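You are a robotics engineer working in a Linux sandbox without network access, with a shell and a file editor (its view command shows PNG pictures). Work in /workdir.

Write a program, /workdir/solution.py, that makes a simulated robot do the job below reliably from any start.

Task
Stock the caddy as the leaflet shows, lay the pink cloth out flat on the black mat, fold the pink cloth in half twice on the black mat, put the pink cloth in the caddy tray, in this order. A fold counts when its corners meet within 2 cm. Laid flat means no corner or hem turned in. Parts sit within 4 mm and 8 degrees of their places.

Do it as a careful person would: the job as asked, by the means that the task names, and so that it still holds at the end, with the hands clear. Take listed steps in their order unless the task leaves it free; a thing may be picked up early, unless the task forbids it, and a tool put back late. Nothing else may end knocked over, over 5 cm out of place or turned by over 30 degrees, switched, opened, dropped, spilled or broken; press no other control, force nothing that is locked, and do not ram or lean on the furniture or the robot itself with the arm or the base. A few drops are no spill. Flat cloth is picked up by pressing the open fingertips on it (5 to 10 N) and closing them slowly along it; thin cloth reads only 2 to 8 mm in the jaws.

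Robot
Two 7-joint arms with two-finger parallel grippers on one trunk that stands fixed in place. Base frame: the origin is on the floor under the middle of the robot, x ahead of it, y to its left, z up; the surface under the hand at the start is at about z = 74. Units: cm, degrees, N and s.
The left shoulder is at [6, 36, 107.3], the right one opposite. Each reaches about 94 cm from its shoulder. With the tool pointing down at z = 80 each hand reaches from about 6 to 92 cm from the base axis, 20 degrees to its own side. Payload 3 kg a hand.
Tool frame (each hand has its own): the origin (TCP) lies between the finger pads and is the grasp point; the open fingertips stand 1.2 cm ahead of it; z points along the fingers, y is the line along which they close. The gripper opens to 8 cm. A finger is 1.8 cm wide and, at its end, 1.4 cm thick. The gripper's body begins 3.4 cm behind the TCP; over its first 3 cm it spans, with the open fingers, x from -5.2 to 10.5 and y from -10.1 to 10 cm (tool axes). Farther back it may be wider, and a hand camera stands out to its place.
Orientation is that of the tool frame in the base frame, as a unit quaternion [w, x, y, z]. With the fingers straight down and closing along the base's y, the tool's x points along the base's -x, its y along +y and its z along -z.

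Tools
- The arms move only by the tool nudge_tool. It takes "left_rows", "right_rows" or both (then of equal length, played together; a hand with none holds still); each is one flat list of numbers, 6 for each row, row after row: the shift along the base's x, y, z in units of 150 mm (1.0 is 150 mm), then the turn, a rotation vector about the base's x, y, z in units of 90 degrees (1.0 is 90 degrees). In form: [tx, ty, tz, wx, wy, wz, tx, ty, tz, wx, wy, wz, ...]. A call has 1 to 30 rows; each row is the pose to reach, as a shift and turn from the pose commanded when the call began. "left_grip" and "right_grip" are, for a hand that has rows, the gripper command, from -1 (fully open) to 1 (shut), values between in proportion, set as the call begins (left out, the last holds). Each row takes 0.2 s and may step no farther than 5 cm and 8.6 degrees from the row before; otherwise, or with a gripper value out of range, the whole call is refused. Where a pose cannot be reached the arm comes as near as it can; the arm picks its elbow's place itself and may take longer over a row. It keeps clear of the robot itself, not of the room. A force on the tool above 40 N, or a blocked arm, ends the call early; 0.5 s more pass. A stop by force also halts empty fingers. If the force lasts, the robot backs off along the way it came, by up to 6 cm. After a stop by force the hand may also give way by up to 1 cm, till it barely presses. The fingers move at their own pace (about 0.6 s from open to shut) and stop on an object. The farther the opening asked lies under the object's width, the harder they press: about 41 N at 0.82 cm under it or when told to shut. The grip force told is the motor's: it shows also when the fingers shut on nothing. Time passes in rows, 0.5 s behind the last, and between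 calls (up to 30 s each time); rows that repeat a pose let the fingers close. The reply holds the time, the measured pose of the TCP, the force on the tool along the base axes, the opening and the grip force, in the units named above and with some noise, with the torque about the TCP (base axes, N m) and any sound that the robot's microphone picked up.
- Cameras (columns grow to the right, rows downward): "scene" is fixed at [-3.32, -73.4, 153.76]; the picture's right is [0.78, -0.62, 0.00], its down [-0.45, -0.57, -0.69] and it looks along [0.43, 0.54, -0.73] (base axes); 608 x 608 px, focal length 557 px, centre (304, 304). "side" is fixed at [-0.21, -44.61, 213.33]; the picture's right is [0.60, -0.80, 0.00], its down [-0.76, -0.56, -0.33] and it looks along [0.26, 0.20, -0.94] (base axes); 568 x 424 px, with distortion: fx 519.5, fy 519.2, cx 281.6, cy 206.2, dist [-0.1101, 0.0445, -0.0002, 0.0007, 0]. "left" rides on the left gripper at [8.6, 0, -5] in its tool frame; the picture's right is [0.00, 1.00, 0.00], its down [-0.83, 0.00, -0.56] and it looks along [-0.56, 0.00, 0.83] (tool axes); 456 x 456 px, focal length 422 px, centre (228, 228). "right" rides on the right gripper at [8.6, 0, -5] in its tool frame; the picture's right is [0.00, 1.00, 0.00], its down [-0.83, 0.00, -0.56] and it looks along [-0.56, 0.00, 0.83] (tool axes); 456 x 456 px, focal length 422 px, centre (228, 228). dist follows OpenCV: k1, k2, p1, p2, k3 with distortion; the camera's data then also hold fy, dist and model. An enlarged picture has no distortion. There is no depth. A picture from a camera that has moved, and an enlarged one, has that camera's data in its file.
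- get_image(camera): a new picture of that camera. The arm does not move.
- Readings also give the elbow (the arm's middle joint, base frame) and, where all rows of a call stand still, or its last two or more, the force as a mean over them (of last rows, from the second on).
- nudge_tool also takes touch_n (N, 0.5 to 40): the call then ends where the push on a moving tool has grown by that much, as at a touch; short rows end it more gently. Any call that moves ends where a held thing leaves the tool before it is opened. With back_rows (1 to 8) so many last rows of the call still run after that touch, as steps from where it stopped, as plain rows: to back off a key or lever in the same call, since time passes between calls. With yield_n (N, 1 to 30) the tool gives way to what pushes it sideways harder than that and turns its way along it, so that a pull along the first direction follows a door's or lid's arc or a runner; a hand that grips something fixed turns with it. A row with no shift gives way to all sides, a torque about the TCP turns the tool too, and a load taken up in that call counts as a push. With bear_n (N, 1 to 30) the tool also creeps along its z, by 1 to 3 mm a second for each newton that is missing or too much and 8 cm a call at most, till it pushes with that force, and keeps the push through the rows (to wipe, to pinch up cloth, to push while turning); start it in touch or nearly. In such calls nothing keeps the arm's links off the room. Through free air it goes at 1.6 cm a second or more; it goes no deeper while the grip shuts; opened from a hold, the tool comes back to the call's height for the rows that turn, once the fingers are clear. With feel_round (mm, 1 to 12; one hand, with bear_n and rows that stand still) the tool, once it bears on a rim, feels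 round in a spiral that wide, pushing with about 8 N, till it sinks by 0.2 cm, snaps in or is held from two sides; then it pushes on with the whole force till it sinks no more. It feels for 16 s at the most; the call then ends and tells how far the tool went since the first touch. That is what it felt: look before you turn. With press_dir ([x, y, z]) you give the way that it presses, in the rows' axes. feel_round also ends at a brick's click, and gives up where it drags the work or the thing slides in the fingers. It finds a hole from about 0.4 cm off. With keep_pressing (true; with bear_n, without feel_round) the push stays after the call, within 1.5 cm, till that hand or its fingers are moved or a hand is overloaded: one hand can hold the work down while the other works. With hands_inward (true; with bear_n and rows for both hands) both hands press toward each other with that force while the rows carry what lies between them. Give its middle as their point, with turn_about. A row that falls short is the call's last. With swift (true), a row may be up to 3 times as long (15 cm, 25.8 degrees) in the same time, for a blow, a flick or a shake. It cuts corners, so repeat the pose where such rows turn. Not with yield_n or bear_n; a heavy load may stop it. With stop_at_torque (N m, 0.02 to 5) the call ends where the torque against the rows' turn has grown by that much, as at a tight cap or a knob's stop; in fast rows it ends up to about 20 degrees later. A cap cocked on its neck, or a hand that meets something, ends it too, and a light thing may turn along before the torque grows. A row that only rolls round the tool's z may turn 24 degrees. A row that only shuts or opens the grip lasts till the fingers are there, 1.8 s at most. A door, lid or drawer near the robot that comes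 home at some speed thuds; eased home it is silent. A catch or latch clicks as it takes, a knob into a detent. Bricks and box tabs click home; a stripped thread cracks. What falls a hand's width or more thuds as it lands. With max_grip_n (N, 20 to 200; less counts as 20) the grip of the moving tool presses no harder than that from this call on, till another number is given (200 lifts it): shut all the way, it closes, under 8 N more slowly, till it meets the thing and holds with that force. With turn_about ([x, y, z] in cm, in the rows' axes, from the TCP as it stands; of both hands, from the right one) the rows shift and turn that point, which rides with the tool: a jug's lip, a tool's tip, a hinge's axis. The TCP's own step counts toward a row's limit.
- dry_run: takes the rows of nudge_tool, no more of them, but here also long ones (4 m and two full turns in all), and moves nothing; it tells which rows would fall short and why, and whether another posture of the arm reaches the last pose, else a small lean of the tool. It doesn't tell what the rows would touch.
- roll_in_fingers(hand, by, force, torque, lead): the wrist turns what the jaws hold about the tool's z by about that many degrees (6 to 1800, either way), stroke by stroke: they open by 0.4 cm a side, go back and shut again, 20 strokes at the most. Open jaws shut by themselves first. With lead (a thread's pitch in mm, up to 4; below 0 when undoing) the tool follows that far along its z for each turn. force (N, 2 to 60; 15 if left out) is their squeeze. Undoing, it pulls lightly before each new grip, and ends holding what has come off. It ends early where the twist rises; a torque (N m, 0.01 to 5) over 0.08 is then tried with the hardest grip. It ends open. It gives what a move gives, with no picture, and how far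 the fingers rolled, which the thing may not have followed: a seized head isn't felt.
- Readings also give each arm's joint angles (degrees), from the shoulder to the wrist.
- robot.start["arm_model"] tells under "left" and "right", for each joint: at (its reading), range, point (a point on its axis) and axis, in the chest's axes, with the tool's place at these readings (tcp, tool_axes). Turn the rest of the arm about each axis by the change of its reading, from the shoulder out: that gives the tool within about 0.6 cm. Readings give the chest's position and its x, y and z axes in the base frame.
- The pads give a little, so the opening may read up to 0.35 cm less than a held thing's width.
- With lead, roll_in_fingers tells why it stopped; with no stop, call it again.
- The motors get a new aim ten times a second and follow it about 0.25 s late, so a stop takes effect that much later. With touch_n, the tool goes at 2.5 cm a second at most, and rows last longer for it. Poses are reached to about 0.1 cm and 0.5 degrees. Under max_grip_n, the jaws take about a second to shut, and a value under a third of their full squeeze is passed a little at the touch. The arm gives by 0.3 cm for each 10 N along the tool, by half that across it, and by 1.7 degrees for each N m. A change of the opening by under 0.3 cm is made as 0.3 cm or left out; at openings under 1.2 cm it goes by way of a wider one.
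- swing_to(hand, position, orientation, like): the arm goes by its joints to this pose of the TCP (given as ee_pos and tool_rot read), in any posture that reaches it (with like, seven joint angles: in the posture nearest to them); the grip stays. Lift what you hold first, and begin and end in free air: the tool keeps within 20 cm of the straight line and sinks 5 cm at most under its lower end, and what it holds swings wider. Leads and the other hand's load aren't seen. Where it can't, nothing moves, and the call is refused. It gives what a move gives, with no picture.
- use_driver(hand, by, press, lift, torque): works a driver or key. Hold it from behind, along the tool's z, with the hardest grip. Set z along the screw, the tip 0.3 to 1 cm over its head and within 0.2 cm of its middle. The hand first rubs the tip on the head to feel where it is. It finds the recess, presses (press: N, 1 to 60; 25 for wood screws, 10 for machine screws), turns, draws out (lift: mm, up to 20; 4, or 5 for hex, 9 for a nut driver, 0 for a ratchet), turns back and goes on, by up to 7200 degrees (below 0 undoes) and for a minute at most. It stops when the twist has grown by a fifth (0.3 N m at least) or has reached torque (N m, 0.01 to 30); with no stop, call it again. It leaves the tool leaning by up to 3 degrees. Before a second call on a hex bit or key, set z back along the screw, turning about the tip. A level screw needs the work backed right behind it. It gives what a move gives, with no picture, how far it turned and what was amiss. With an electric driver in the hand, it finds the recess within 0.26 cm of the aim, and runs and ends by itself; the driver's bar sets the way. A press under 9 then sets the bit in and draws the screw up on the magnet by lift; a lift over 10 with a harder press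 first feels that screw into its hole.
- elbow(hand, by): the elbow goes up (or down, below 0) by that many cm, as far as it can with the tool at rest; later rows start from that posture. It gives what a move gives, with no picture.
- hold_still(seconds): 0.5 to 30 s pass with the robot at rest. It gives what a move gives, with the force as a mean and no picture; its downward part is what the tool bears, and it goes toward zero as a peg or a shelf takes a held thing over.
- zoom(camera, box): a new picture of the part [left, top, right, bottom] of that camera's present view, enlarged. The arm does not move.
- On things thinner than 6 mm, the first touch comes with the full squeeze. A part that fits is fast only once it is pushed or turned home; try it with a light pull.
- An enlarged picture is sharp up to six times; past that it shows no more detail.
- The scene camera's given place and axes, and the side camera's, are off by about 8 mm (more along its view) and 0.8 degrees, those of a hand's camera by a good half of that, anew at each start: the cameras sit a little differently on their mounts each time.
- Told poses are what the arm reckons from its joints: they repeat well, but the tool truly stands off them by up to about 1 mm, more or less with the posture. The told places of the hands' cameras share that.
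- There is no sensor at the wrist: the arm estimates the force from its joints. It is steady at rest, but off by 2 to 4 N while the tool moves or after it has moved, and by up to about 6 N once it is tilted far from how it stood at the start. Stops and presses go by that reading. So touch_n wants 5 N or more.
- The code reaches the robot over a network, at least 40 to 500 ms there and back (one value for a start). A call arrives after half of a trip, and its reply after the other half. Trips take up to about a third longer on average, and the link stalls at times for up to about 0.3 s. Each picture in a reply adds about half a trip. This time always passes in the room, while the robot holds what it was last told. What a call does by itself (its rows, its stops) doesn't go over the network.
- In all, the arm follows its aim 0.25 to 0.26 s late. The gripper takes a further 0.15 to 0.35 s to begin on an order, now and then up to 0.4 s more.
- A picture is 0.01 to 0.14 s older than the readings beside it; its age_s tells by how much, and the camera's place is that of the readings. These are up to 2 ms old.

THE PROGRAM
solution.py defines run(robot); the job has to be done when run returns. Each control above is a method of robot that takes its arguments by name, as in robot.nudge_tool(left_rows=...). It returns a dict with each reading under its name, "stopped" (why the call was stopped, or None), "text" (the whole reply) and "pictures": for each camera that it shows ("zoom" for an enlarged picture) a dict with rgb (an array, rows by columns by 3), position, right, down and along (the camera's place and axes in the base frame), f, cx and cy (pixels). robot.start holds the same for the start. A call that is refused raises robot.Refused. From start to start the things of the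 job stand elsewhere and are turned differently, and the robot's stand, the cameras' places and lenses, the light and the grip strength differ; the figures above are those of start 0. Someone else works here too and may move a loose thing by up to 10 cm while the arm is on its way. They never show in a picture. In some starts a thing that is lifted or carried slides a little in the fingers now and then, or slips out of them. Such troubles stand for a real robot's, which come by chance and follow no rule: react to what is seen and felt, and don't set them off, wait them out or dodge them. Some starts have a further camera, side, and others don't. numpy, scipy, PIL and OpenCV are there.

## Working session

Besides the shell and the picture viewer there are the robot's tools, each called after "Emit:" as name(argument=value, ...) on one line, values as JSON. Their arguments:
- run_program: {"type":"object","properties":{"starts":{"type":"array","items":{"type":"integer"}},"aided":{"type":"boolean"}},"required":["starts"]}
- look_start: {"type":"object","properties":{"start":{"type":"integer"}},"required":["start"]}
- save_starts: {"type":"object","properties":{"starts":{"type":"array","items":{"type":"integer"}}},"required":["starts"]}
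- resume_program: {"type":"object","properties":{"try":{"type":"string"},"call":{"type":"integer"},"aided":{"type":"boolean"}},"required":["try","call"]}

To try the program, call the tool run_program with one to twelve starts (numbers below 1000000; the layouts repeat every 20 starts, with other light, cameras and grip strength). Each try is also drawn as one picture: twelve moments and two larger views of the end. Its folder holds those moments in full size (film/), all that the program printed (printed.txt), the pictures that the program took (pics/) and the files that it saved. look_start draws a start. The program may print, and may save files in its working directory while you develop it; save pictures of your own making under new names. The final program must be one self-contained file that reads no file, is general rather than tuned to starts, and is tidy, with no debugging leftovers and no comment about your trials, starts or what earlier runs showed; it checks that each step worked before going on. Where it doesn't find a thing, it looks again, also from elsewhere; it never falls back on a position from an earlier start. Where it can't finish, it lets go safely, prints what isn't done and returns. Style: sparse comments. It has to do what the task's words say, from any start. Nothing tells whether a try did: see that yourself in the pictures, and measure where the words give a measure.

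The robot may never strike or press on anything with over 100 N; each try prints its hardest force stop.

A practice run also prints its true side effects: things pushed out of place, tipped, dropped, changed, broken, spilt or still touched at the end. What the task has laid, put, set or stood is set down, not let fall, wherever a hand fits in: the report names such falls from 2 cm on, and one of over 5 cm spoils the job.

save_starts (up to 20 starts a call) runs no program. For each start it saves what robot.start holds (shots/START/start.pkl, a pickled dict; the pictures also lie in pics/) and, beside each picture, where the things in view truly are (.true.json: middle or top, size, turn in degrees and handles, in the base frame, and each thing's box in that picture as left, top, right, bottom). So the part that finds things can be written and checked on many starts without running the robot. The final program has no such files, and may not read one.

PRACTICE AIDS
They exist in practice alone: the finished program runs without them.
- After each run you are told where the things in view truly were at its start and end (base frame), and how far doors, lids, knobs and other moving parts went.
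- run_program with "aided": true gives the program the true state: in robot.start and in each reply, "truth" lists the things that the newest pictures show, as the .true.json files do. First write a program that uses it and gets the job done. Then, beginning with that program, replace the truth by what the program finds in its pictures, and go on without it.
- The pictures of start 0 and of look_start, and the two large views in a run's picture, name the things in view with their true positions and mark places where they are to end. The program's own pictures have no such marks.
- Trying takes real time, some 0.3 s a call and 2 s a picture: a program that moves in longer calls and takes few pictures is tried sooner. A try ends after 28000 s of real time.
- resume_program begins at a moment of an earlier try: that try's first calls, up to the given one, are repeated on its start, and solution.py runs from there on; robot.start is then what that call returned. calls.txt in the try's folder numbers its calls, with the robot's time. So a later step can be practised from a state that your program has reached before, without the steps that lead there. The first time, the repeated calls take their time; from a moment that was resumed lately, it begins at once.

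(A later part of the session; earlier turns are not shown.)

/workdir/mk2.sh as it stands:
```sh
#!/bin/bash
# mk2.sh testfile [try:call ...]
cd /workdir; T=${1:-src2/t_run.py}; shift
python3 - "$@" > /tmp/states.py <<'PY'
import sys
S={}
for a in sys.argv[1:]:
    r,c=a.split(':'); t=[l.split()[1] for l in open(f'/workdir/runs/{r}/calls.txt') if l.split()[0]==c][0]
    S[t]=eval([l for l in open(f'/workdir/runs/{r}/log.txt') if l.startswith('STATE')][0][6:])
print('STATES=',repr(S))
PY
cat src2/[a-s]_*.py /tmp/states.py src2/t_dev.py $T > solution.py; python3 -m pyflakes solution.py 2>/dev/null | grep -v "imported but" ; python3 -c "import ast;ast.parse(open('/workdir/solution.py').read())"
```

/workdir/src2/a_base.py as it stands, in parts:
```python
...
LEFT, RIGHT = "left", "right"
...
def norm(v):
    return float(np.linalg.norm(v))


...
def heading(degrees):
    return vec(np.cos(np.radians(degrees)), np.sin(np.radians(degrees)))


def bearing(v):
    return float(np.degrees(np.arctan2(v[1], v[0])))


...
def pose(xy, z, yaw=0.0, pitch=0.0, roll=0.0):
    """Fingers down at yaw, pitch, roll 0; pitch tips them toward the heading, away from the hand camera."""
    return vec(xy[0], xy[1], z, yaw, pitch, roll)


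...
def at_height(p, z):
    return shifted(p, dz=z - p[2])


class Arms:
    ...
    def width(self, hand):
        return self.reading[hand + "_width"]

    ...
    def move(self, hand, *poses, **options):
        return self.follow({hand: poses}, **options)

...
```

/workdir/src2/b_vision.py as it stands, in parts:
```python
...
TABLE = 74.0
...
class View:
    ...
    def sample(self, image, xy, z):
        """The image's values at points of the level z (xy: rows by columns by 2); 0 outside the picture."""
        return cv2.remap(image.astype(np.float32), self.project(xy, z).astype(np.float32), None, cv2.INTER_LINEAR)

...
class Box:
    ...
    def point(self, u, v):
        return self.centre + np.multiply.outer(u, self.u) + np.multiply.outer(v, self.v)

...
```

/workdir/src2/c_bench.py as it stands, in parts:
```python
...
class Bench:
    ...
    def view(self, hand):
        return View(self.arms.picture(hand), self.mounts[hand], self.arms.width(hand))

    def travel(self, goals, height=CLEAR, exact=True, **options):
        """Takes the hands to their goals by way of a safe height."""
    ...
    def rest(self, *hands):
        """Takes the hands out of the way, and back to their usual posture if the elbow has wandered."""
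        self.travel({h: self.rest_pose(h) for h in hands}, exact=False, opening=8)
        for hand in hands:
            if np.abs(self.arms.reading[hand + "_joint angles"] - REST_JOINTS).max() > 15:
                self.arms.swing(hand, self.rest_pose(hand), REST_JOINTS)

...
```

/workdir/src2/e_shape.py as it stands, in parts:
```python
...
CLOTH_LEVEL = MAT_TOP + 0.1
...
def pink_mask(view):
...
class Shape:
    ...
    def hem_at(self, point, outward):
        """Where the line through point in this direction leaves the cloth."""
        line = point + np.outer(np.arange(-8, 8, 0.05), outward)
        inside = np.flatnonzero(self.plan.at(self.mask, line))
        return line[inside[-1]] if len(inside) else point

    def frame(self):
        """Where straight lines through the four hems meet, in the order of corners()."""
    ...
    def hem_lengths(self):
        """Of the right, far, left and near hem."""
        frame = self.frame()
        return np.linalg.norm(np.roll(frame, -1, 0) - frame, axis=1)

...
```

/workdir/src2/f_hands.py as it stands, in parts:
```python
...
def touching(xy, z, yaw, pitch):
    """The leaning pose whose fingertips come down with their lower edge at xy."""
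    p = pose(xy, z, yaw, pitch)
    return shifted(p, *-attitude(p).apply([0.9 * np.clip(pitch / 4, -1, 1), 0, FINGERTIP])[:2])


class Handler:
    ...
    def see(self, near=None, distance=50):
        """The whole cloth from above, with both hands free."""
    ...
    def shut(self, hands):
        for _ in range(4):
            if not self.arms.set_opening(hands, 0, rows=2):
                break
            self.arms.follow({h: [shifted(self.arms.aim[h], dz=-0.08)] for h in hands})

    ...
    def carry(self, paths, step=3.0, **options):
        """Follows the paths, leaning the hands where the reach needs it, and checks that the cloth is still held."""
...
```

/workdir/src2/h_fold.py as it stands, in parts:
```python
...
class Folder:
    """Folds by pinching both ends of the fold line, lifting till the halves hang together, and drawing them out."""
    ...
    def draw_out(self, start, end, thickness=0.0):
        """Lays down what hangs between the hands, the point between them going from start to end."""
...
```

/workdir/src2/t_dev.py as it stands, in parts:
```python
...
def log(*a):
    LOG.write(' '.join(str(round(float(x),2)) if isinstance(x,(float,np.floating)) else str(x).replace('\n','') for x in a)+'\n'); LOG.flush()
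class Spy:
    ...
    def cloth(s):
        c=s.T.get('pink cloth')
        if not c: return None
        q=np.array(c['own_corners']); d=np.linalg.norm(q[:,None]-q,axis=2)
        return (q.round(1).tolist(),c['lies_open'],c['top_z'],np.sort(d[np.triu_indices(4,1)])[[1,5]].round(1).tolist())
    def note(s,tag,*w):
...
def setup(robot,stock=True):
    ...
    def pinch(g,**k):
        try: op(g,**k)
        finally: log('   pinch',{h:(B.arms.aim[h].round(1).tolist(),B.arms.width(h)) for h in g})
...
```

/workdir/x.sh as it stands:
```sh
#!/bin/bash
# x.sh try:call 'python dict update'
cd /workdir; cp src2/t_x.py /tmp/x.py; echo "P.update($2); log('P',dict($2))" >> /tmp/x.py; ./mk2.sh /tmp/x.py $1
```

```bash
cd /workdir; cat src2/c_bench.py src2/e_shape.py
```

```text
# ---------------------------------------------------------------- the bench

CLEAR = TABLE + 17
REST_JOINTS = vec(-15, -32, 0, 148, 0, 65, -15)


class Bench:
    """Finds the mat and the caddy, and learns how the hand cameras sit."""

    def __init__(self, robot):
        self.arms = Arms(robot)
        self.mounts = {h: np.zeros(6) for h in HANDS}
        self.mat = self.caddy = None

    def view(self, hand):
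        return View(self.arms.picture(hand), self.mounts[hand], self.arms.width(hand))

    def travel(self, goals, height=CLEAR, exact=True, **options):
        """Takes the hands to their goals by way of a safe height."""
        for last_try in (False, True):
            paths = {}
            for hand, goal in goals.items():
                start = self.arms.aim[hand]
                paths[hand] = [at_height(start, max(start[2], height)), at_height(goal, max(goal[2], height)), goal]
            keep = [k for k in range(3) if k == 1 or any(norm(p[k] - (p[1] if k else self.arms.aim[h])) > 0.01
                                                         for h, p in paths.items())]
            stopped = self.arms.follow({h: [p[k] for k in keep] for h, p in paths.items()}, **options)
            if stopped != "out of reach" or last_try:
                break
            for hand in HANDS:
                self.arms.raise_elbow(hand)
        if stopped and exact:
            raise Failed(f"the hand did not get to its place: {stopped}")

    def look(self, hand, xy, z, distance, **options):
        self.travel({hand: look_pose(hand, xy, z, distance, **options)}, exact=False, opening=8)
        return self.view(hand)

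    def rest_pose(self, hand):
        return pose((42, 46 * SIDE[hand]), 110)

    def rest(self, *hands):
        """Takes the hands out of the way, and back to their usual posture if the elbow has wandered."""
        self.travel({h: self.rest_pose(h) for h in hands}, exact=False, opening=8)
        for hand in hands:
            if np.abs(self.arms.reading[hand + "_joint angles"] - REST_JOINTS).max() > 15:
                self.arms.swing(hand, self.rest_pose(hand), REST_JOINTS)

    def survey(self):
        self.arms.follow({h: [at_height(self.arms.aim[h], 112), pose((46, y), 122, 0, -22)]
                          for h, y in ((LEFT, 14), (RIGHT, -28))}, opening=8)
        views = [(h, self.view(h)) for h in HANDS]
        mat, whole = find_mat([v for _, v in views])
        for spot in (vec(65, 0), vec(55, 30), vec(55, -40), vec(75, 20), vec(75, -20)):
            if whole:
                break
            spot = spot if mat is None else (mat.centre * 3 + spot) / 4
            hand = LEFT if spot[1] > 0 else RIGHT
            self.rest(OTHER[hand])
            views.append((hand, self.look(hand, spot, TABLE, 58)))
            mat, whole = find_mat([v for _, v in views])
        if not whole:
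            raise Failed("the black mat was not found")
        self.mat = mat
        for spread in (0, 3):
            views += self.corner_views(spread)
            self.mat, self.mounts, error = calibrate(views, mat, self.mounts)
            if error < 0.08:
                return
        raise Failed("the hand cameras could not be lined up with the mat")

    def corner_views(self, spread):
        """Both hands look at the mat's near corners from several sides and heights."""
        views = []
        for yaw, distance, pitch in ((-60, 32, None), (-60, 0, 0), (0, 22, None), (60, 0, 0), (60, 32, None), (0, 46, None)):
            goals = {}
            for hand in HANDS:
                corner = self.mat.point(-self.mat.size[0] / 2, SIDE[hand] * self.mat.size[1] / 2)
                spot = corner + vec(5 + spread, SIDE[hand])
                if pitch is None:
                    goals[hand] = look_pose(hand, spot, TABLE, max(distance, 28), yaw)
                else:
                    goals[hand] = pose(spot - 6 * heading(yaw) + vec(3, 0), CLEAR + 2, yaw, pitch)
            if goals[LEFT][1] - goals[RIGHT][1] > 30:
                self.travel(goals, exact=False)
                views += [(h, self.view(h)) for h in HANDS]
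        return views

    def locate_caddy(self):
        self.rest(LEFT)
        guess = self.mat.point(0, -self.mat.size[1]) if self.caddy is None else self.caddy.centre
        for offset in ((-6, 0), (0, -15), (10, 10), (-15, 15)):
            view = self.look(RIGHT, guess + offset, TABLE, 54)
            box, whole = find_caddy(view)
            if whole:
                self.caddy = box
                return view
            guess = guess if box is None else box.centre
        raise Failed("the caddy was not found")

    def in_caddy(self, xy, margin=0.0):
        return bool((np.abs(self.caddy.local(xy)) < self.caddy.size / 2 + margin).all())

    def tray(self):
        return Box(self.caddy.point(0, -2.7), self.caddy.yaw, (18.6, 18.6))


# ---------------------------------------------------------------- the cloth in pictures

CLOTH = 30.0
CLOTH_LEVEL = MAT_TOP + 0.1
PINCH_OPENING = 4.5


def pink_mask(view):
    red, green, blue = cv2.split(view.smooth)
    excess, share = red - green, (red - green) / (red + green + 8)
    pink = view.hue_mask(295, 358, 0.14) & (excess > 14)
    if pink.sum() < 200:
        return np.zeros_like(pink)
    nearby = cv2.dilate(excess, np.ones((7, 7), np.uint8))
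    coloured = cv2.dilate((share > 0.55 * np.median(share[pink])).astype(np.uint8), np.ones((5, 5), np.uint8)) > 0
    return coloured & (excess > np.maximum(0.3 * nearby, 7)) & (blue > 0.93 * green) & view.clear


class Shape:
    """The cloth's outline as one view shows it."""

    def __init__(self, view, level=CLOTH_LEVEL):
        self.view = view
        self.plan = plan = Plan(view.ground(view.centre, level), 42, 0.1)
        outlines = plan.outlines(plan.opened(view.sample(pink_mask(view), plan.xy, level) > 0.5, 0.1))
        self.area = signed_area(outlines[0]) if outlines else 0.0
        if self.area < 15:
            return
        self.outline = outlines[0]
        cells = np.round((self.outline - plan.origin)[:, ::-1] / plan.cell).astype(np.int32)
        self.mask = cv2.fillPoly(np.zeros(plan.xy.shape[:2], np.uint8), [cells], 1)
        self.depth = cv2.distanceTransform(self.mask, cv2.DIST_L2, 5) * plan.cell
        self.centre = plan.xy[self.mask > 0].mean(0)
        self.in_view = cv2.erode(view.sees(plan.xy, level).astype(np.uint8), plan.disc(0.5))
        self.whole = plan.at(self.in_view, self.outline).all()

    def extreme(self, direction):
        along = self.outline @ unit(direction)
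        return self.outline[along > along.max() - 0.12].mean(0)

    def inward(self, tip, radius=6.0):
        near = (self.mask > 0) & (np.linalg.norm(self.plan.xy - tip, axis=2) < radius)
        return bearing(self.plan.xy[near].mean(0) - tip)

    def tips(self):
        """The outline's pointed places, those that stick out most first."""
        points = self.outline
        ahead, behind = np.roll(points, -35, 0) - points, np.roll(points, 35, 0) - points
        angle = np.degrees(np.arctan2(cross(ahead, behind), (ahead * behind).sum(1))) % 360
        sharp = np.flatnonzero((angle == ndimage.minimum_filter1d(angle, 50, mode="wrap")) & (angle < 135))
        reach = {k: norm(points[k] - self.centre) + 0.3 * points[k][1] - max(angle[k] - 95, 0) / 8 for k in sharp}
        return [points[k] for k in sorted(reach, key=reach.get, reverse=True)] + [self.centre]

    def room(self, spots, yaw):
        """How far inside the outline the edges of both open fingertips come down, for a pinch at each spot."""
        return np.array([self.plan.at(self.depth, spots + side * (PINCH_OPENING / 2 + 0.5) * heading(yaw + 90)
                                      + edge * heading(yaw)) for side in (-1, 1) for edge in (-0.45, 0.45)])

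    def pinch_near(self, tip, yaw):
        """The place near tip where both fingertips come down on cloth, or astride a narrow end."""
        spots = Plan(tip, 6, 0.15).xy.reshape(-1, 2)
        middle, distance = self.plan.at(self.depth, spots), np.linalg.norm(spots - tip, axis=1)
        cost = np.abs(distance - 3.3) + 5 * np.maximum(distance - 4.2, 0) - 1.5 * np.minimum(middle, 1.5)
        return spots[np.argmin(cost + 1.5 * np.maximum(0.4 - self.room(spots, yaw), 0).sum(0))]

    def pinch_inside(self, corner, yaw):
        """The place nearest to the corner where both fingertips are well on the cloth."""
        spots = Plan(corner, 9, 0.1).xy.reshape(-1, 2)
        short = np.maximum(0.9 - self.room(spots, yaw).min(0), 0)
        return spots[np.argmin(np.linalg.norm(spots - corner, axis=1) + 30 * short)]

    def corners(self, box):
        """The outermost points toward the box's near right, far right, far left and near left."""
        return np.array([self.extreme(a * box.u + b * box.v) for a, b in ((-1, -1), (1, -1), (1, 1), (-1, 1))])

    def hem_at(self, point, outward):
        """Where the line through point in this direction leaves the cloth."""
        line = point + np.outer(np.arange(-8, 8, 0.05), outward)
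        inside = np.flatnonzero(self.plan.at(self.mask, line))
        return line[inside[-1]] if len(inside) else point

    def frame(self):
        """Where straight lines through the four hems meet, in the order of corners()."""
        box = Box.around(self.outline)
        points, normals, levels = self.outline - box.centre, [], []
        for normal, _, half in box.sides():
            tangent = vec(-normal[1], normal[0])
            hem = points[(np.abs(points @ tangent) < 0.7 * half) & (points @ normal > 0)]
            slope, level = np.polyfit(hem @ tangent, hem @ normal, 1) if len(hem) > 9 else (0, 0)
            normals.append(normal - slope * tangent)
            levels.append(level)
        return np.array([box.centre + np.linalg.lstsq([normals[k], normals[k + 1]], [levels[k], levels[k + 1]], rcond=None)[0]
                         for k in (-2, -1, 0, 1)])

    def hem_lengths(self):
        """Of the right, far, left and near hem."""
        frame = self.frame()
        return np.linalg.norm(np.roll(frame, -1, 0) - frame, axis=1)

    def shortfalls(self):
        """How far the cloth stays short of each corner of its frame."""
        return np.array([0.0 if self.plan.at(self.mask, c) else np.linalg.norm(self.outline - c, axis=1).min()
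                         for c in self.frame()])

    def fills(self, length, width, tolerances):
        """Whether the cloth makes a rectangle of this length (along x) and width."""
        errors = np.abs(self.hem_lengths() - (length, width, length, width))
        return bool((errors < np.tile(tolerances, 2)).all() and abs(self.area / (length * width) - 1) < 0.12)
```

```bash
cd /workdir; cat src2/f_hands.py src2/h_fold.py
```

```text
# ---------------------------------------------------------------- handling cloth

EMPTY = 0.13
LAY_RUN = (0.0, 3.5, 8.5, 19.5, 45.0)
LAY_HEIGHT = (3.4, 5.3, 8.8, 18.8, 46.0)
HAND_BODY = np.array([(x, y, -3.4) for x, half in ((-5.2, 10), (0, 10), (5.2, 10), (8, 4), (11, 3))
                      for y in np.linspace(-half, half, 7)])


def touching(xy, z, yaw, pitch):
    """The leaning pose whose fingertips come down with their lower edge at xy."""
    p = pose(xy, z, yaw, pitch)
    return shifted(p, *-attitude(p).apply([0.9 * np.clip(pitch / 4, -1, 1), 0, FINGERTIP])[:2])


class Handler:
    """The ways of taking, carrying and putting down the cloth."""

    def __init__(self, bench):
        self.bench, self.arms, self.mat = bench, bench.arms, bench.mat
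        self.holding = set()
        self.last_seen = self.mat.point(0, 25)

    def see(self, near=None, distance=50):
        """The whole cloth from above, with both hands free."""
        if self.arms.aim[LEFT][1] - self.arms.aim[RIGHT][1] < 12:
            self.bench.rest(*HANDS)
        spots = [self.last_seen if near is None else near] + [self.mat.point(0, v) for v in (0, 35, -35)]
        for spot in spots:
            for extra in (0, 4, 10, 18):
                hand = min(HANDS, key=lambda h: norm(spot - SHOULDER[h][:2]) - 3 * SIDE[h])
                aside = self.bench.rest_pose(OTHER[hand])
                aside[1] = SIDE[hand] * min(SIDE[hand] * aside[1], SIDE[hand] * spot[1] - 42)
                self.bench.travel({hand: look_pose(hand, spot, TABLE, distance + extra, above=(7, 7)),
                                   OTHER[hand]: aside}, exact=False, opening=8)
                shape = Shape(self.bench.view(hand))
                if shape.area < 15:
                    break
                spot = self.last_seen = Box.around(shape.outline).centre
                if shape.whole or extra == 18:
                    return shape
        raise Failed("the pink cloth was not found")

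    def see_tip(self, hand, near, direction):
        """The cloth's end in this direction, while the other hand holds it."""
        for _ in range(3):
            shape = Shape(self.bench.look(hand, near, TABLE, 34))
            if shape.area < 15:
                near = near - 10 * direction
                continue
            near = shape.extreme(direction)
            if shape.plan.at(shape.in_view, near + 2 * direction):
                return shape, near
        raise Failed("the cloth's end was not seen")

    def press(self, hands, deeper=0.15):
        """Feels for the surface with each hand, then bears on it with a few newtons."""
        for hand in hands:
            start = self.arms.aim[hand]
            self.arms.move(hand, at_height(start, TABLE + 0.6), step=0.3, touch_n=5)
            self.arms.aim[hand] = at_height(start, self.arms.aim[hand][2])
        self.arms.follow({h: [shifted(self.arms.aim[h], dz=-deeper)] for h in hands})

    def shut(self, hands):
        for _ in range(4):
            if not self.arms.set_opening(hands, 0, rows=2):
                break
            self.arms.follow({h: [shifted(self.arms.aim[h], dz=-0.08)] for h in hands})

    def pinch(self, grips, opening=PINCH_OPENING, height=TABLE + 3.2, over=CLEAR, lift=0.9):
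        self.bench.travel({h: at_height(p, height) for h, p in grips.items()}, height=over, opening=opening)
        missing = list(grips)
        for deeper in (0.15, 0.2, 0.25):
            self.press(missing, deeper)
            self.shut(missing)
            self.arms.follow({h: [shifted(self.arms.aim[h], dz=lift)] for h in missing})
            self.holding |= {h for h in missing if self.arms.width(h) >= EMPTY}
            missing = [h for h in missing if h not in self.holding]
            if not missing:
                return
            self.arms.follow({h: [shifted(self.arms.aim[h], dz=0.8)] for h in missing})
            self.arms.set_opening(missing, opening)
        raise Failed("the fingers did not get hold of the cloth")

    def carry(self, paths, step=3.0, **options):
        """Follows the paths, leaning the hands where the reach needs it, and checks that the cloth is still held."""
        paths = {h: [leaned(h, p) for p in path] for h, path in paths.items()}
        stopped = self.arms.follow(paths, step=step, **options)
        if any(self.arms.width(h) < EMPTY - 0.03 for h in self.holding):
            raise Failed("the cloth slipped out of the fingers")
        if stopped and "touch_n" not in options:
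            raise Failed(stopped)
        return stopped

    def side_by_side(self, middle, gap, z, yaws):
        return {h: pose(middle + SIDE[h] * gap / 2 * self.mat.v, z, self.mat.yaw + yaws[h]) for h in HANDS}

    def gap(self):
        return norm(self.arms.aim[LEFT][:2] - self.arms.aim[RIGHT][:2])

    def stretch(self, middle, gap, most, z, yaws, pull=5):
        """Lifts the cloth with both hands and draws them apart till it is taut. Returns their distance."""
        start = self.side_by_side(middle, gap, z, yaws)
        rise = {h: at_height((self.arms.aim[h] * 3 + start[h]) / 4, (self.arms.aim[h][2] + z) / 2) for h in HANDS}
        self.carry({h: [rise[h], start[h]] for h in HANDS})
        taut = self.carry({h: [p] for h, p in self.side_by_side(middle, most, z, yaws).items()}, step=0.22, touch_n=pull)
        return self.gap() - (0.4 if taut else 0)

    def lay(self, ends, direction, length):
        """Draws the hanging cloth onto the table, the hands coming down to their ends along direction."""
        runs = [length] + [s for s in LAY_RUN[::-1] if s < length - 1]
        paths = {h: [at_height(shifted(end, *-direction * s), TABLE + np.interp(s, LAY_RUN, LAY_HEIGHT)) for s in runs]
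                 for h, end in ends.items()}
        top = {h: shifted(path[0], dz=3) for h, path in paths.items()}
        self.carry({h: [at_height(self.arms.aim[h], max(self.arms.aim[h][2], top[h][2] - 12)), top[h]] for h in ends})
        self.carry(paths, step=2.0)

    def release(self, hands=HANDS, opening=4.0):
        hands = [h for h in hands if h in self.holding]
        if hands:
            self.holding -= set(hands)
            self.arms.set_opening(hands, opening, rows=2)
            self.arms.follow({h: [shifted(self.arms.aim[h], dz=8)] for h in hands})

    def put_down(self):
        """After a mishap: sets down on the mat whatever is still held."""
        held = [h for h in self.holding if self.arms.width(h) >= EMPTY - 0.03]
        if len(held) == 1:
            hand = held[0]
            self.release([OTHER[hand]])
            self.bench.rest(OTHER[hand])
            goal = pose(self.mat.point(-6, 5), TABLE + 48, -60 * SIDE[hand])
            self.arms.move(hand, leaned(hand, at_height(self.arms.aim[hand], goal[2])), leaned(hand, goal), step=3)
        if held:
            self.arms.follow({h: [leaned(h, at_height(self.arms.aim[h], TABLE + 6))] for h in held}, step=2.5)
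            self.last_seen = np.mean([self.arms.aim[h][:2] for h in held], 0)
        self.release()

    def fetch(self, shape):
        """Brings the cloth back to the mat from the tray or from beside the caddy."""
        self.bench.locate_caddy()
        tray = self.bench.tray()
        spots = shape.plan.xy[shape.depth > min(2.5, 0.8 * shape.depth.max())][::7]
        free = [xy for xy in spots if (np.abs(tray.local(xy)) < (4, 5)).all() or not self.bench.in_caddy(xy, 6)]
        if not free:
            raise Failed("the cloth lies where the fingers cannot take it")
        spot = min(free, key=lambda xy: norm(xy - tray.centre))
        self.pinch({RIGHT: leaned(RIGHT, pose(spot, TABLE + 2, tray.yaw + 90), most=16, sideways=False)}, height=TABLE + 8)
        self.put_down()

    def beside_caddy(self, p):
        """The pose, leaned away from the parts in the caddy as far as the hand's body needs."""
        for lean in range(0, 23, 2):
            tipped = p + vec(0, 0, 0, 0, *heading(bearing(-self.mat.v) - p[3]) * lean)
            if not any(self.bench.in_caddy(xy, -0.3) for xy in (p[:3] + attitude(tipped).apply(HAND_BODY))[:, :2]):
                return tipped
        raise Failed("the caddy is in the way")

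    def fingertips_at(self, hand, xy):
        return self.beside_caddy(leaned(hand, pose(xy, TABLE + 1.7, self.mat.yaw), most=20, sideways=False))

    def slide(self, starts, ends):
        """Presses the shut fingertips on the cloth's leading hem and draws it over the mat."""
        goals = {h: self.fingertips_at(h, ends[h]) for h in HANDS}
        self.bench.travel({h: shifted(goals[h], *starts[h] - ends[h], 1.2) for h in HANDS}, opening=0)
        self.press(HANDS, 0.1)
        for _ in range(3):
            if not self.arms.follow({h: [at_height(goals[h], self.arms.aim[h][2])] for h in HANDS}, step=0.45, bear_n=6):
                break
        self.arms.follow({h: [shifted(self.arms.aim[h], dz=4)] for h in HANDS})

    def brush(self, hand, corner, outward):
        """Skims over the cloth toward a corner that has curled up."""
        end = self.fingertips_at(hand, corner + outward)
        start = shifted(end, *-9 * outward)
        self.bench.rest(OTHER[hand])
        self.bench.travel({hand: shifted(start, dz=1.8)}, opening=0)
        self.press([hand], -0.5)
        z = self.arms.aim[hand][2] - 0.42
        self.arms.move(hand, at_height(start, z), at_height(end, z), step=0.6)
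        self.arms.move(hand, shifted(self.arms.aim[hand], dz=4))


# ---------------------------------------------------------------- folding and stowing

# While a hanging fold is drawn out: the hands' distance from where they start, and their height over the table.
FOLD_WAY = ((0, 20.0), (0, 16.8), (5, 15.0), (10, 11.0), (16, 5.5), (20, 3.5))
FOLD_END = 2.7
# The hand's way into the tray: its distance past the tray's middle, and its height over the table.
STOW_WAY = ((-12, 16.0), (-10, 13.0), (-4, 10.5), (1, 6.5), (3.5, 3.8))
SCOOP_OPENING = 6.5


class Folder:
    """Folds by pinching both ends of the fold line, lifting till the halves hang together, and drawing them out."""

    def __init__(self, handler, home):
        self.do, self.arms, self.mat, self.home = handler, handler.arms, handler.mat, home
        self.bench = handler.bench
        self.P = dict(inset=0.5, pitch=10)

    def note(self, *what):
        pass

    def draw_out(self, start, end, thickness=0.0):
        """Lays down what hangs between the hands, the point between them going from start to end."""
        held = {h: self.arms.aim[h] for h in HANDS}
        direction, span = unit(end - start), held[LEFT][:2] - held[RIGHT][:2]
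        across = vec(-direction[1], direction[0])
        across *= np.sign(across @ span)
        turn = wrap(bearing(across) - bearing(span))
        way = [(start + run * direction, z) for run, z in FOLD_WAY] + [(end, FOLD_END)]
        paths = {h: [shifted(p, dz=9)] + [pose(xy + SIDE[h] * across * norm(span) / 2, TABLE + z + thickness, p[3] + turn, p[4])
                                          for xy, z in way] for h, p in held.items()}
        self.do.carry({h: path[:2] for h, path in paths.items()}, step=2.0)
        self.do.carry({h: path[2:] for h, path in paths.items()}, step=1.5)
        self.do.release()

    def fold_first(self, shape):
        near_right, far_right, far_left, near_left = shape.frame()
        ends = {-1: (near_left + near_right) / 2, 1: (far_left + far_right) / 2}
        line = unit(ends[1] - ends[-1])
        far = LEFT if shape.centre[1] > 0 else RIGHT
        grips = {}
        for hand, side in ((OTHER[far], -1), (far, 1)):
            spot = ends[side] - side * 1.3 * line
            worst = pose(spot - SIDE[hand] * 8 * self.mat.v, TABLE + 2, bearing(line))
            grips[hand] = touching(spot, 0, bearing(line), 15 if side < 0 else leaned(hand, worst, 16, False)[4])
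        self.bench.rest(*HANDS)
        self.do.pinch(grips)
        self.draw_out(self.home + 15 * self.mat.v, self.home - 6.5 * self.mat.v)
        shape = self.do.see(self.home, 42)
        self.note("fold1", shape, shape.frame(), shape.hem_lengths(), shape.shortfalls())
        if not shape.fills(CLOTH, CLOTH / 2, (1.5, 1.0)):
            raise Failed("the corners of the first fold do not meet")
        return shape

    def lower_hem(self, near, outward):
        """Where the lower layer ends, as the left hand's camera shows it between the fingers."""
        view, steps = self.bench.view(LEFT), np.arange(-3, 4, 0.03)
        xy = near + np.outer(np.arange(-4, 4.1, 0.4), (-outward[1], outward[0]))[:, None] + np.outer(steps, outward)
        cloth = view.sample(pink_mask(view), xy, CLOTH_LEVEL) > 0.5
        ends = [steps[np.flatnonzero(line)[-1]] for line in cloth if line.any() and not line[-1]]
        self.note("beak", view, np.array(ends))
        if len(ends) < 6:
            raise Failed("the folded cloth is not where it was")
        return near + np.percentile(ends, 60) * outward

    def take_both_layers(self, fold, yaw):
        """A pinch takes only the layer that it bears on, so the right hand lifts the upper one while the left goes in."""
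        out = heading(yaw)
        self.do.pinch({RIGHT: touching(fold + self.P["inset"] * out, 0, yaw, self.P["pitch"])}, opening=5, lift=0.1)
        held = self.arms.aim[RIGHT]
        for overlap in (0.8, 1.1, 1.4):
            self.bench.travel({LEFT: pose(fold + 17.5 * out, TABLE + 3.5, yaw - 180, 6)}, opening=PINCH_OPENING)
            self.do.carry({RIGHT: [pose(held, held[2] + 2, yaw, 22)]}, step=1.0)
            outside = pose(self.lower_hem(fold + 13.5 * out, out) + 1.6 * out, TABLE + 2.6, yaw - 180)
            self.arms.move(LEFT, outside)
            self.do.press([LEFT], -0.6)
            outside[2] = self.arms.aim[LEFT][2] - 0.25
            self.arms.move(LEFT, outside, shifted(outside, *-(0.7 + overlap) * out), step=0.4)
            self.note("inside", self.bench.view(LEFT))
            self.do.press([LEFT])
            self.do.carry({RIGHT: [pose(held, held[2] + 0.1, yaw, 10)]}, step=1.0)
            self.do.shut([LEFT])
            self.arms.move(LEFT, shifted(self.arms.aim[LEFT], dz=0.9))
            self.note("level", self.bench.view(LEFT), self.arms.width(LEFT), self.arms.width(RIGHT))
            if self.arms.width(LEFT) >= EMPTY:
                self.do.holding.add(LEFT)
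                z = self.arms.aim[LEFT][2] + 1.1
                self.do.carry({LEFT: [at_height(self.arms.aim[LEFT], z)], RIGHT: [pose(held, held[2] + 2, yaw, 10)]}, step=1.0)
                return
            self.arms.move(LEFT, shifted(self.arms.aim[LEFT], *5 * out, 1))
        raise Failed("the fingers did not get hold of the hems")

    def fold_second(self, shape):
        near_right, far_right, far_left, near_left = frame = shape.frame()
        yaw = bearing(far_right - near_right + far_left - near_left) + 90
        self.bench.rest(*HANDS)
        self.take_both_layers(shape.hem_at(frame.mean(0) - 7.5 * heading(yaw), -heading(yaw)), yaw)
        x = self.mat.centre[0]
        end = self.mat.point(max(-15, 37 - x), 1.8)
        self.draw_out(self.mat.point(min(12, 77 - x), 1.8), end, 0.2)
        shape = self.do.see(end + 6.5 * self.mat.u, 30)
        self.note("fold2", shape, shape.frame(), shape.hem_lengths(), shape.shortfalls())
        if not shape.fills(CLOTH / 2, CLOTH / 2, (1.6, 1.6)):
            raise Failed("the corners of the second fold do not meet")
        return shape

    def scoop(self, hem, yaw):
        """Takes all four hems: one finger slides under them along the mat while the other comes over the cloth."""
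        def low_tip(opening, roll):
            return heading(roll) @ (FINGERTIP, opening / 2 + 1.4)

        inward = heading(yaw + 180)
        self.bench.travel({RIGHT: pose(hem + (SCOOP_OPENING / 2 - 0.5) * inward, TABLE + 4, yaw + 90, 0, 4)}, opening=SCOOP_OPENING)
        self.do.press([RIGHT], 0.12)
        start = self.arms.aim[RIGHT]
        for opening in np.arange(SCOOP_OPENING - 0.7, 0.7, -0.7):
            roll = min(4 * (SCOOP_OPENING + 1.4) / (opening + 1.4), 8)
            z = start[2] + low_tip(opening, roll) - low_tip(SCOOP_OPENING, 4)
            self.arms.move(RIGHT, pose(start[:2] + (SCOOP_OPENING - opening) / 2 * inward, z, yaw + 90, 0, roll), opening=opening)
        self.do.shut([RIGHT])
        self.do.holding.add(RIGHT)
        held = self.arms.aim[RIGHT]
        self.note("scooped", self.arms.width(RIGHT))
        self.do.carry({RIGHT: [shifted(held, *run * inward, rise) for run, rise in ((2, 5), (7, 11), (11, 17), (11, 26))]}, step=1.8)

    def hangs_folded(self):
        """Had a layer been missed, the cloth would have come open and still reach the mat."""
        under = self.arms.aim[RIGHT][:2]
        self.bench.travel({LEFT: pose(under + 26 * self.mat.v, TABLE + 20, self.mat.yaw - 90, 20)}, opening=8)
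        view = self.bench.view(LEFT)
        pink = view.sample(pink_mask(view), Plan(under, 6, 0.2).xy, CLOTH_LEVEL).mean()
        self.note("hang", view, pink)
        self.bench.rest(LEFT)
        return pink < 0.03

    def stow(self, shape):
        self.bench.locate_caddy()
        tray, box = self.bench.tray(), Box.around(shape.outline)
        self.scoop(shape.hem_at(box.point(box.size[0] / 2, 1), box.u), box.yaw)
        if not self.hangs_folded():
            raise Failed("the cloth came open as it was lifted")
        way = [pose(tray.point(run, 0), TABLE + z, tray.yaw + 90) for run, z in STOW_WAY]
        self.do.carry({RIGHT: [at_height(self.arms.aim[RIGHT], TABLE + 31), at_height(way[0], TABLE + 31), way[0]]}, step=2.0)
        self.do.carry({RIGHT: way}, step=1.5)
        self.do.release(opening=3)
        self.do.last_seen = tray.centre
        shape = Shape(self.bench.look(RIGHT, tray.centre, TABLE, 32), TABLE + 1.2)
        if shape.area < 15:
            raise Failed("the cloth is not in the tray")
        self.note("tray", shape, shape.frame(), shape.hem_lengths(), tray.local(shape.frame()))
        if not shape.fills(CLOTH / 2, CLOTH / 2, (2.0, 2.0)) or np.abs(tray.local(shape.outline)).max() > tray.size[0] / 2 + 0.6:
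            raise Failed("the cloth does not lie folded in the tray")
```

```bash
cd /workdir; cat src2/t_dev.py src2/t_run.py src2/t_x_fin.py
```

```text
import pickle, time, os
np.set_printoptions(precision=1,suppress=True,linewidth=200)
LOG=open('log.txt','w')
def log(*a):
    LOG.write(' '.join(str(round(float(x),2)) if isinstance(x,(float,np.floating)) else str(x).replace('\n','') for x in a)+'\n'); LOG.flush()
class Spy:
    def __init__(s,r):
        s.r=r; s.start=r.start; s.Refused=r.Refused; s.T={t['name']:t for t in r.start.get('truth',[])}; s.t=r.start.get('time',0); s.n=0; s.k=0; s.j={}
        if 'left_ee_pos' not in s.start: s.start=r.hold_still(seconds=0.5); s.n+=1
    def __getattr__(s,n):
        f=getattr(s.r,n)
        def g(**k):
            o=f(**k); s.n+=1
            for t in o.get('truth',[]): s.T[t['name']]=t
            s.t=o.get('time',s.t)
            if o.get('stopped') and ('touch_n' not in k or '40 N' in o['stopped'] or 'left the' in o['stopped']): log('   !',s.t,o['stopped'][:75])
            if n in('swing_to','elbow'): log('   ~',s.t,n,k['hand'],np.round(s.j.get(k['hand']+'_joint angles',0)).tolist(),np.round(o[k['hand']+'_joint angles']).tolist())
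            if 'left_elbow' in o: s.j=o
            if 'feel_round' in k: log('   feel',o['text'].split('time:')[0][:200],o['right_ee_pos'])
            return o
        return g
    def cloth(s):
        c=s.T.get('pink cloth')
        if not c: return None
        q=np.array(c['own_corners']); d=np.linalg.norm(q[:,None]-q,axis=2)
        return (q.round(1).tolist(),c['lies_open'],c['top_z'],np.sort(d[np.triu_indices(4,1)])[[1,5]].round(1).tolist())
    def note(s,tag,*w):
        rest=[]
        for x in w:
            if isinstance(x,(Shape,View)):
                v=x.view if isinstance(x,Shape) else x
                im=v.rgb.clip(0,255).astype(np.uint8)[...,::-1].copy()
                for y in w:
                    if isinstance(y,np.ndarray) and y.shape[-1]==2:
                        for p in v.project(y.reshape(-1,2),74.4): cv2.circle(im,tuple(int(t) for t in p),3,(0,255,255),1)
                c=s.T.get('pink cloth')
                if c:
                    for i,q in enumerate(c['own_corners']):
                        p=v.project(vec(*q[:2]),q[2]); cv2.drawMarker(im,tuple(int(t) for t in np.clip(p,-999,999)),(255,255,0),cv2.MARKER_CROSS,6)
                cv2.imwrite(f'n{s.k:02d}_{tag}.png',im); pickle.dump((v.__dict__|{'smooth':None,'hsv':None,'rgb':v.rgb.astype(np.uint8)},c),open(f'n{s.k:02d}_{tag}.pkl','wb')); s.k+=1
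                if isinstance(x,Shape): rest.append(f'area {x.area/900:.3f}')
            else: rest.append(x)
        log(f'[{s.n}] {s.t:.0f}',tag,*rest,'|',s.cloth())
def setup(robot,stock=True):
    R=Spy(robot); B=Bench(R)
    of=B.arms.follow
    def follow(paths,**k):
        r=of(paths,**k)
        for h in paths:
            j=np.array(B.arms.reading[h+'_joint angles']); lo=np.array([-164,-99,-164,6,-164,-33,-209 if h==LEFT else -119]); hi=np.array([164,99,164,174,164,179,119 if h==LEFT else 209])
            if (np.minimum(j-lo,hi-j)<4).any() and R.t>getattr(B,'warned',0)+15: B.warned=R.t; log('   ! limit',R.t,h,j.round(0).tolist(),B.arms.aim[h].round(0).tolist())
        if r=='out of reach': log('   ! reach',R.t,{h:(p[-1].round(0).tolist(),B.arms.aim[h].round(0).tolist(),round(stretch_of(h,p[-1])),B.arms.reading[h+'_joint angles']) for h,p in paths.items()})
        return r
    B.arms.follow=follow
    st=STATES.get(f"{robot.start.get('time',0):.1f}")
    if st: B.mat=Box(*st['mat']); B.caddy=Box(*st['caddy']); B.mounts={h:np.array(m) for h,m in st['mounts'].items()}
    else:
        B.survey()
        if stock and R.start.get('time',0)<5: Stocker(B).run()
        else: B.locate_caddy()
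    log('STATE',repr(dict(mat=(B.mat.centre.tolist(),float(B.mat.yaw),B.mat.size.tolist()),caddy=(B.caddy.centre.tolist(),float(B.caddy.yaw),B.caddy.size.tolist()),mounts={h:m.tolist() for h,m in B.mounts.items()})))
    H=Handler(B); op=H.pinch
    def pinch(g,**k):
        try: op(g,**k)
        finally: log('   pinch',{h:(B.arms.aim[h].round(1).tolist(),B.arms.width(h)) for h in g})
    H.pinch=pinch
    return R,B,H
VARS=[{},dict(inset=0.3,pitch=13),dict(inset=0.1,pitch=16)]
def run(robot):
    try:
        R,B,H=setup(robot,STOCK)
        S=Spreader(H); S.note=R.note; F=Folder(H,S.home); F.note=R.note
        k=int(abs(B.mounts[LEFT][3])*1000)%len(VARS); F.P.update(VARS[k]); log('VAR',k,VARS[k])
        for _ in range(2):
            sh=S.run()
            try:
                F.stow(F.fold_second(F.fold_first(sh))); log('DONE',R.t); break
            except Failed as e:
                log('FAILED',e); H.put_down()
        B.rest(*HANDS)
    except Failed as e: print('FAILED',e); log('FAILED',e)
STOCK=False
ORDER=[1,0,3,2]
def rel(R,tag):
    q=np.array(R.T['pink cloth']['own_corners']); q=q[np.lexsort((q[:,2],))]; log(tag,(q-q.mean(0)).T,R.cloth()[1:])
def hem_line(view,near,out,offs):
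    steps=np.arange(-6,5,0.03); xy=near+np.outer(offs,(-out[1],out[0]))[:,None]+np.outer(steps,out)
    cl=view.sample(pink_mask(view),xy,CLOTH_LEVEL)>0.5
    return np.array([steps[np.flatnonzero(l)[-1]] if l.any() else np.nan for l in cl])
def run(robot):
    try:
        R,B,H=setup(robot,False); A=B.arms; u,v=B.mat.u,B.mat.v; F=Folder(H,None)
        sh=H.see(B.mat.point(0,2),42); R.note('fold1',sh)
        a,b,c,d=fr=sh.frame(); yaw=bearing(b-a+c-d)+90; out=heading(yaw)
        fold=sh.hem_at(fr.mean(0)-7.5*out,-out)
        B.rest(LEFT)
        H.pinch({RIGHT:touching(fold+P['inset']*out,0,yaw,P['pitch'])},opening=P['ro'],lift=0.1)
        g=A.aim[RIGHT]; back=P['seq'][-1][0]
        B.travel({LEFT:pose(fold+(19-back)*out,TABLE+7,yaw-180,10)},opening=8); R.note('beak',B.view(LEFT))
        for back,dz,tip in P['seq']:
            H.carry({RIGHT:[pose(g[:2]-back*out,g[2]+dz,yaw,tip)]},step=1.0); vw=B.view(LEFT)
            e=hem_line(vw,fold+(14-back)*out,out,np.arange(-5,5.1,1)); R.note(f'beak{back}_{dz}_{tip}',vw,e)
        hem=fold+(14-back+np.nanmedian(e[[1,2,3,7,8,9]]))*out
        o=touching(hem-P['in']*out,TABLE+6,yaw-180,P['lp'])
        A.move(LEFT,o,opening=P['lo']); A.move(LEFT,at_height(o,TABLE+P['lz']),step=1); R.note('inside',B.view(LEFT))
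        if P['press']: H.press([LEFT],P['press'])
        H.shut([LEFT]); H.holding.add(LEFT); R.note('shut',B.view(LEFT),A.width(LEFT),A.width(RIGHT))
        l,r=A.aim[LEFT],A.aim[RIGHT]; dist=norm((l-r)[:3]); log('z dist',dist)
        H.carry({LEFT:[pose(r[:2]+(dist+P['taut'])*out,r[2]+1,yaw-180,P['lp'])],RIGHT:[pose(r,r[2]+1,yaw,P['end'])]},step=1)
        end=B.mat.point(-11,1.8)
        F.draw_out(B.mat.point(12,1.8),end,0.2); rel(R,'LAID')
        sh=H.see(end+6.5*u,30); R.note('level',sh,sh.hem_lengths())
    except Failed as e: print('FAILED',e); log('FAILED',e)
P={'in':1.0}; P.update(inset=0.0,pitch=18,ro=5,seq=((1,2,10),(2.5,2.5,6),(4,3,4)),lp=8,lo=5,lz=2.2,press=0,taut=0,end=12)
```

```bash
cd /workdir
cat > src2/t_x.py <<'E'
ORDER=[1,0,3,2]
def rel(R,tag):
    q=np.array(R.T['pink cloth']['own_corners']); q=q[np.lexsort((q[:,2],))]; log(tag,(q-q.mean(0)).T,R.cloth()[1:])
def hem_line(view,near,out,offs):
    steps=np.arange(-8,6,0.03); xy=near+np.outer(offs,(-out[1],out[0]))[:,None]+np.outer(steps,out)
    cl=view.sample(pink_mask(view),xy,CLOTH_LEVEL)>0.5
    return np.array([steps[np.flatnonzero(l)[-1]] if l.any() else np.nan for l in cl])
def run(robot):
    try:
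        R,B,H=setup(robot,False); A=B.arms; u,v=B.mat.u,B.mat.v; F=Folder(H,None)
        sh=H.see(B.mat.point(0,2),42); R.note('fold1',sh)
        a,b,c,d=fr=sh.frame(); yaw=bearing(b-a+c-d)+90; out=heading(yaw)
        fold=sh.hem_at(fr.mean(0)-7.5*out,-out)
        B.rest(LEFT)
        H.pinch({RIGHT:touching(fold+P['inset']*out,0,yaw,P['pitch'])},opening=P['ro'],lift=0.1)
        g=A.aim[RIGHT]
        B.travel({LEFT:pose(fold+21*out,TABLE+7,yaw-180,20)},opening=8); R.note('beak',B.view(LEFT))
        for back,dz,tip in P['seq']:
            H.carry({RIGHT:[pose(g[:2]-back*out,g[2]+dz,yaw,tip)],LEFT:[pose(fold+(21-back)*out,TABLE+7,yaw-180,20)]},step=1.0); vw=B.view(LEFT)
            e=hem_line(vw,fold+(14-back)*out,out,np.arange(-5,5.1,1)); R.note(f'beak{back}_{dz}_{tip}',vw,e)
        if not P['go']: return
        hem=fold+(14-back+np.nanmedian(e[[1,2,3,7,8,9]]))*out
        o=touching(hem-P['in']*out,TABLE+7,yaw-180,P['lp'])
        A.move(LEFT,o,opening=P['lo']); A.move(LEFT,at_height(o,TABLE+P['lz']),step=1); R.note('inside',B.view(LEFT))
        H.shut([LEFT]); H.holding.add(LEFT); R.note('shut',B.view(LEFT),A.width(LEFT),A.width(RIGHT))
        l,r=A.aim[LEFT],A.aim[RIGHT]; dist=norm((l-r)[:3]); slope=np.degrees(np.arcsin((r-l)[2]/dist)); log('z dist',dist,slope)
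        H.carry({LEFT:[pose(r[:2]+(dist+P['taut'])*out,r[2]+1,yaw-180,P['lend'])],RIGHT:[pose(r,r[2]+1,yaw,P['end'])]},step=1)
        end=B.mat.point(-11,1.8)
        F.draw_out(B.mat.point(12,1.8),end,0.2); rel(R,'LAID')
        sh=H.see(end+6.5*u,30); R.note('level',sh,sh.hem_lengths())
    except Failed as e: print('FAILED',e); log('FAILED',e)
P={'in':1.0}; P.update(inset=0.1,pitch=16,ro=5,seq=((1,2,8),(2.5,4,0),(4,6,-6),(6,6,-6),(8,6,-6),(8,8,-10),(10,8,-10)),lp=20,lo=5,lz=3.1,taut=0,end=12,lend=8,go=0)
E
./x.sh 050_start9:121 "go=0"
```

```text
(no output)
```

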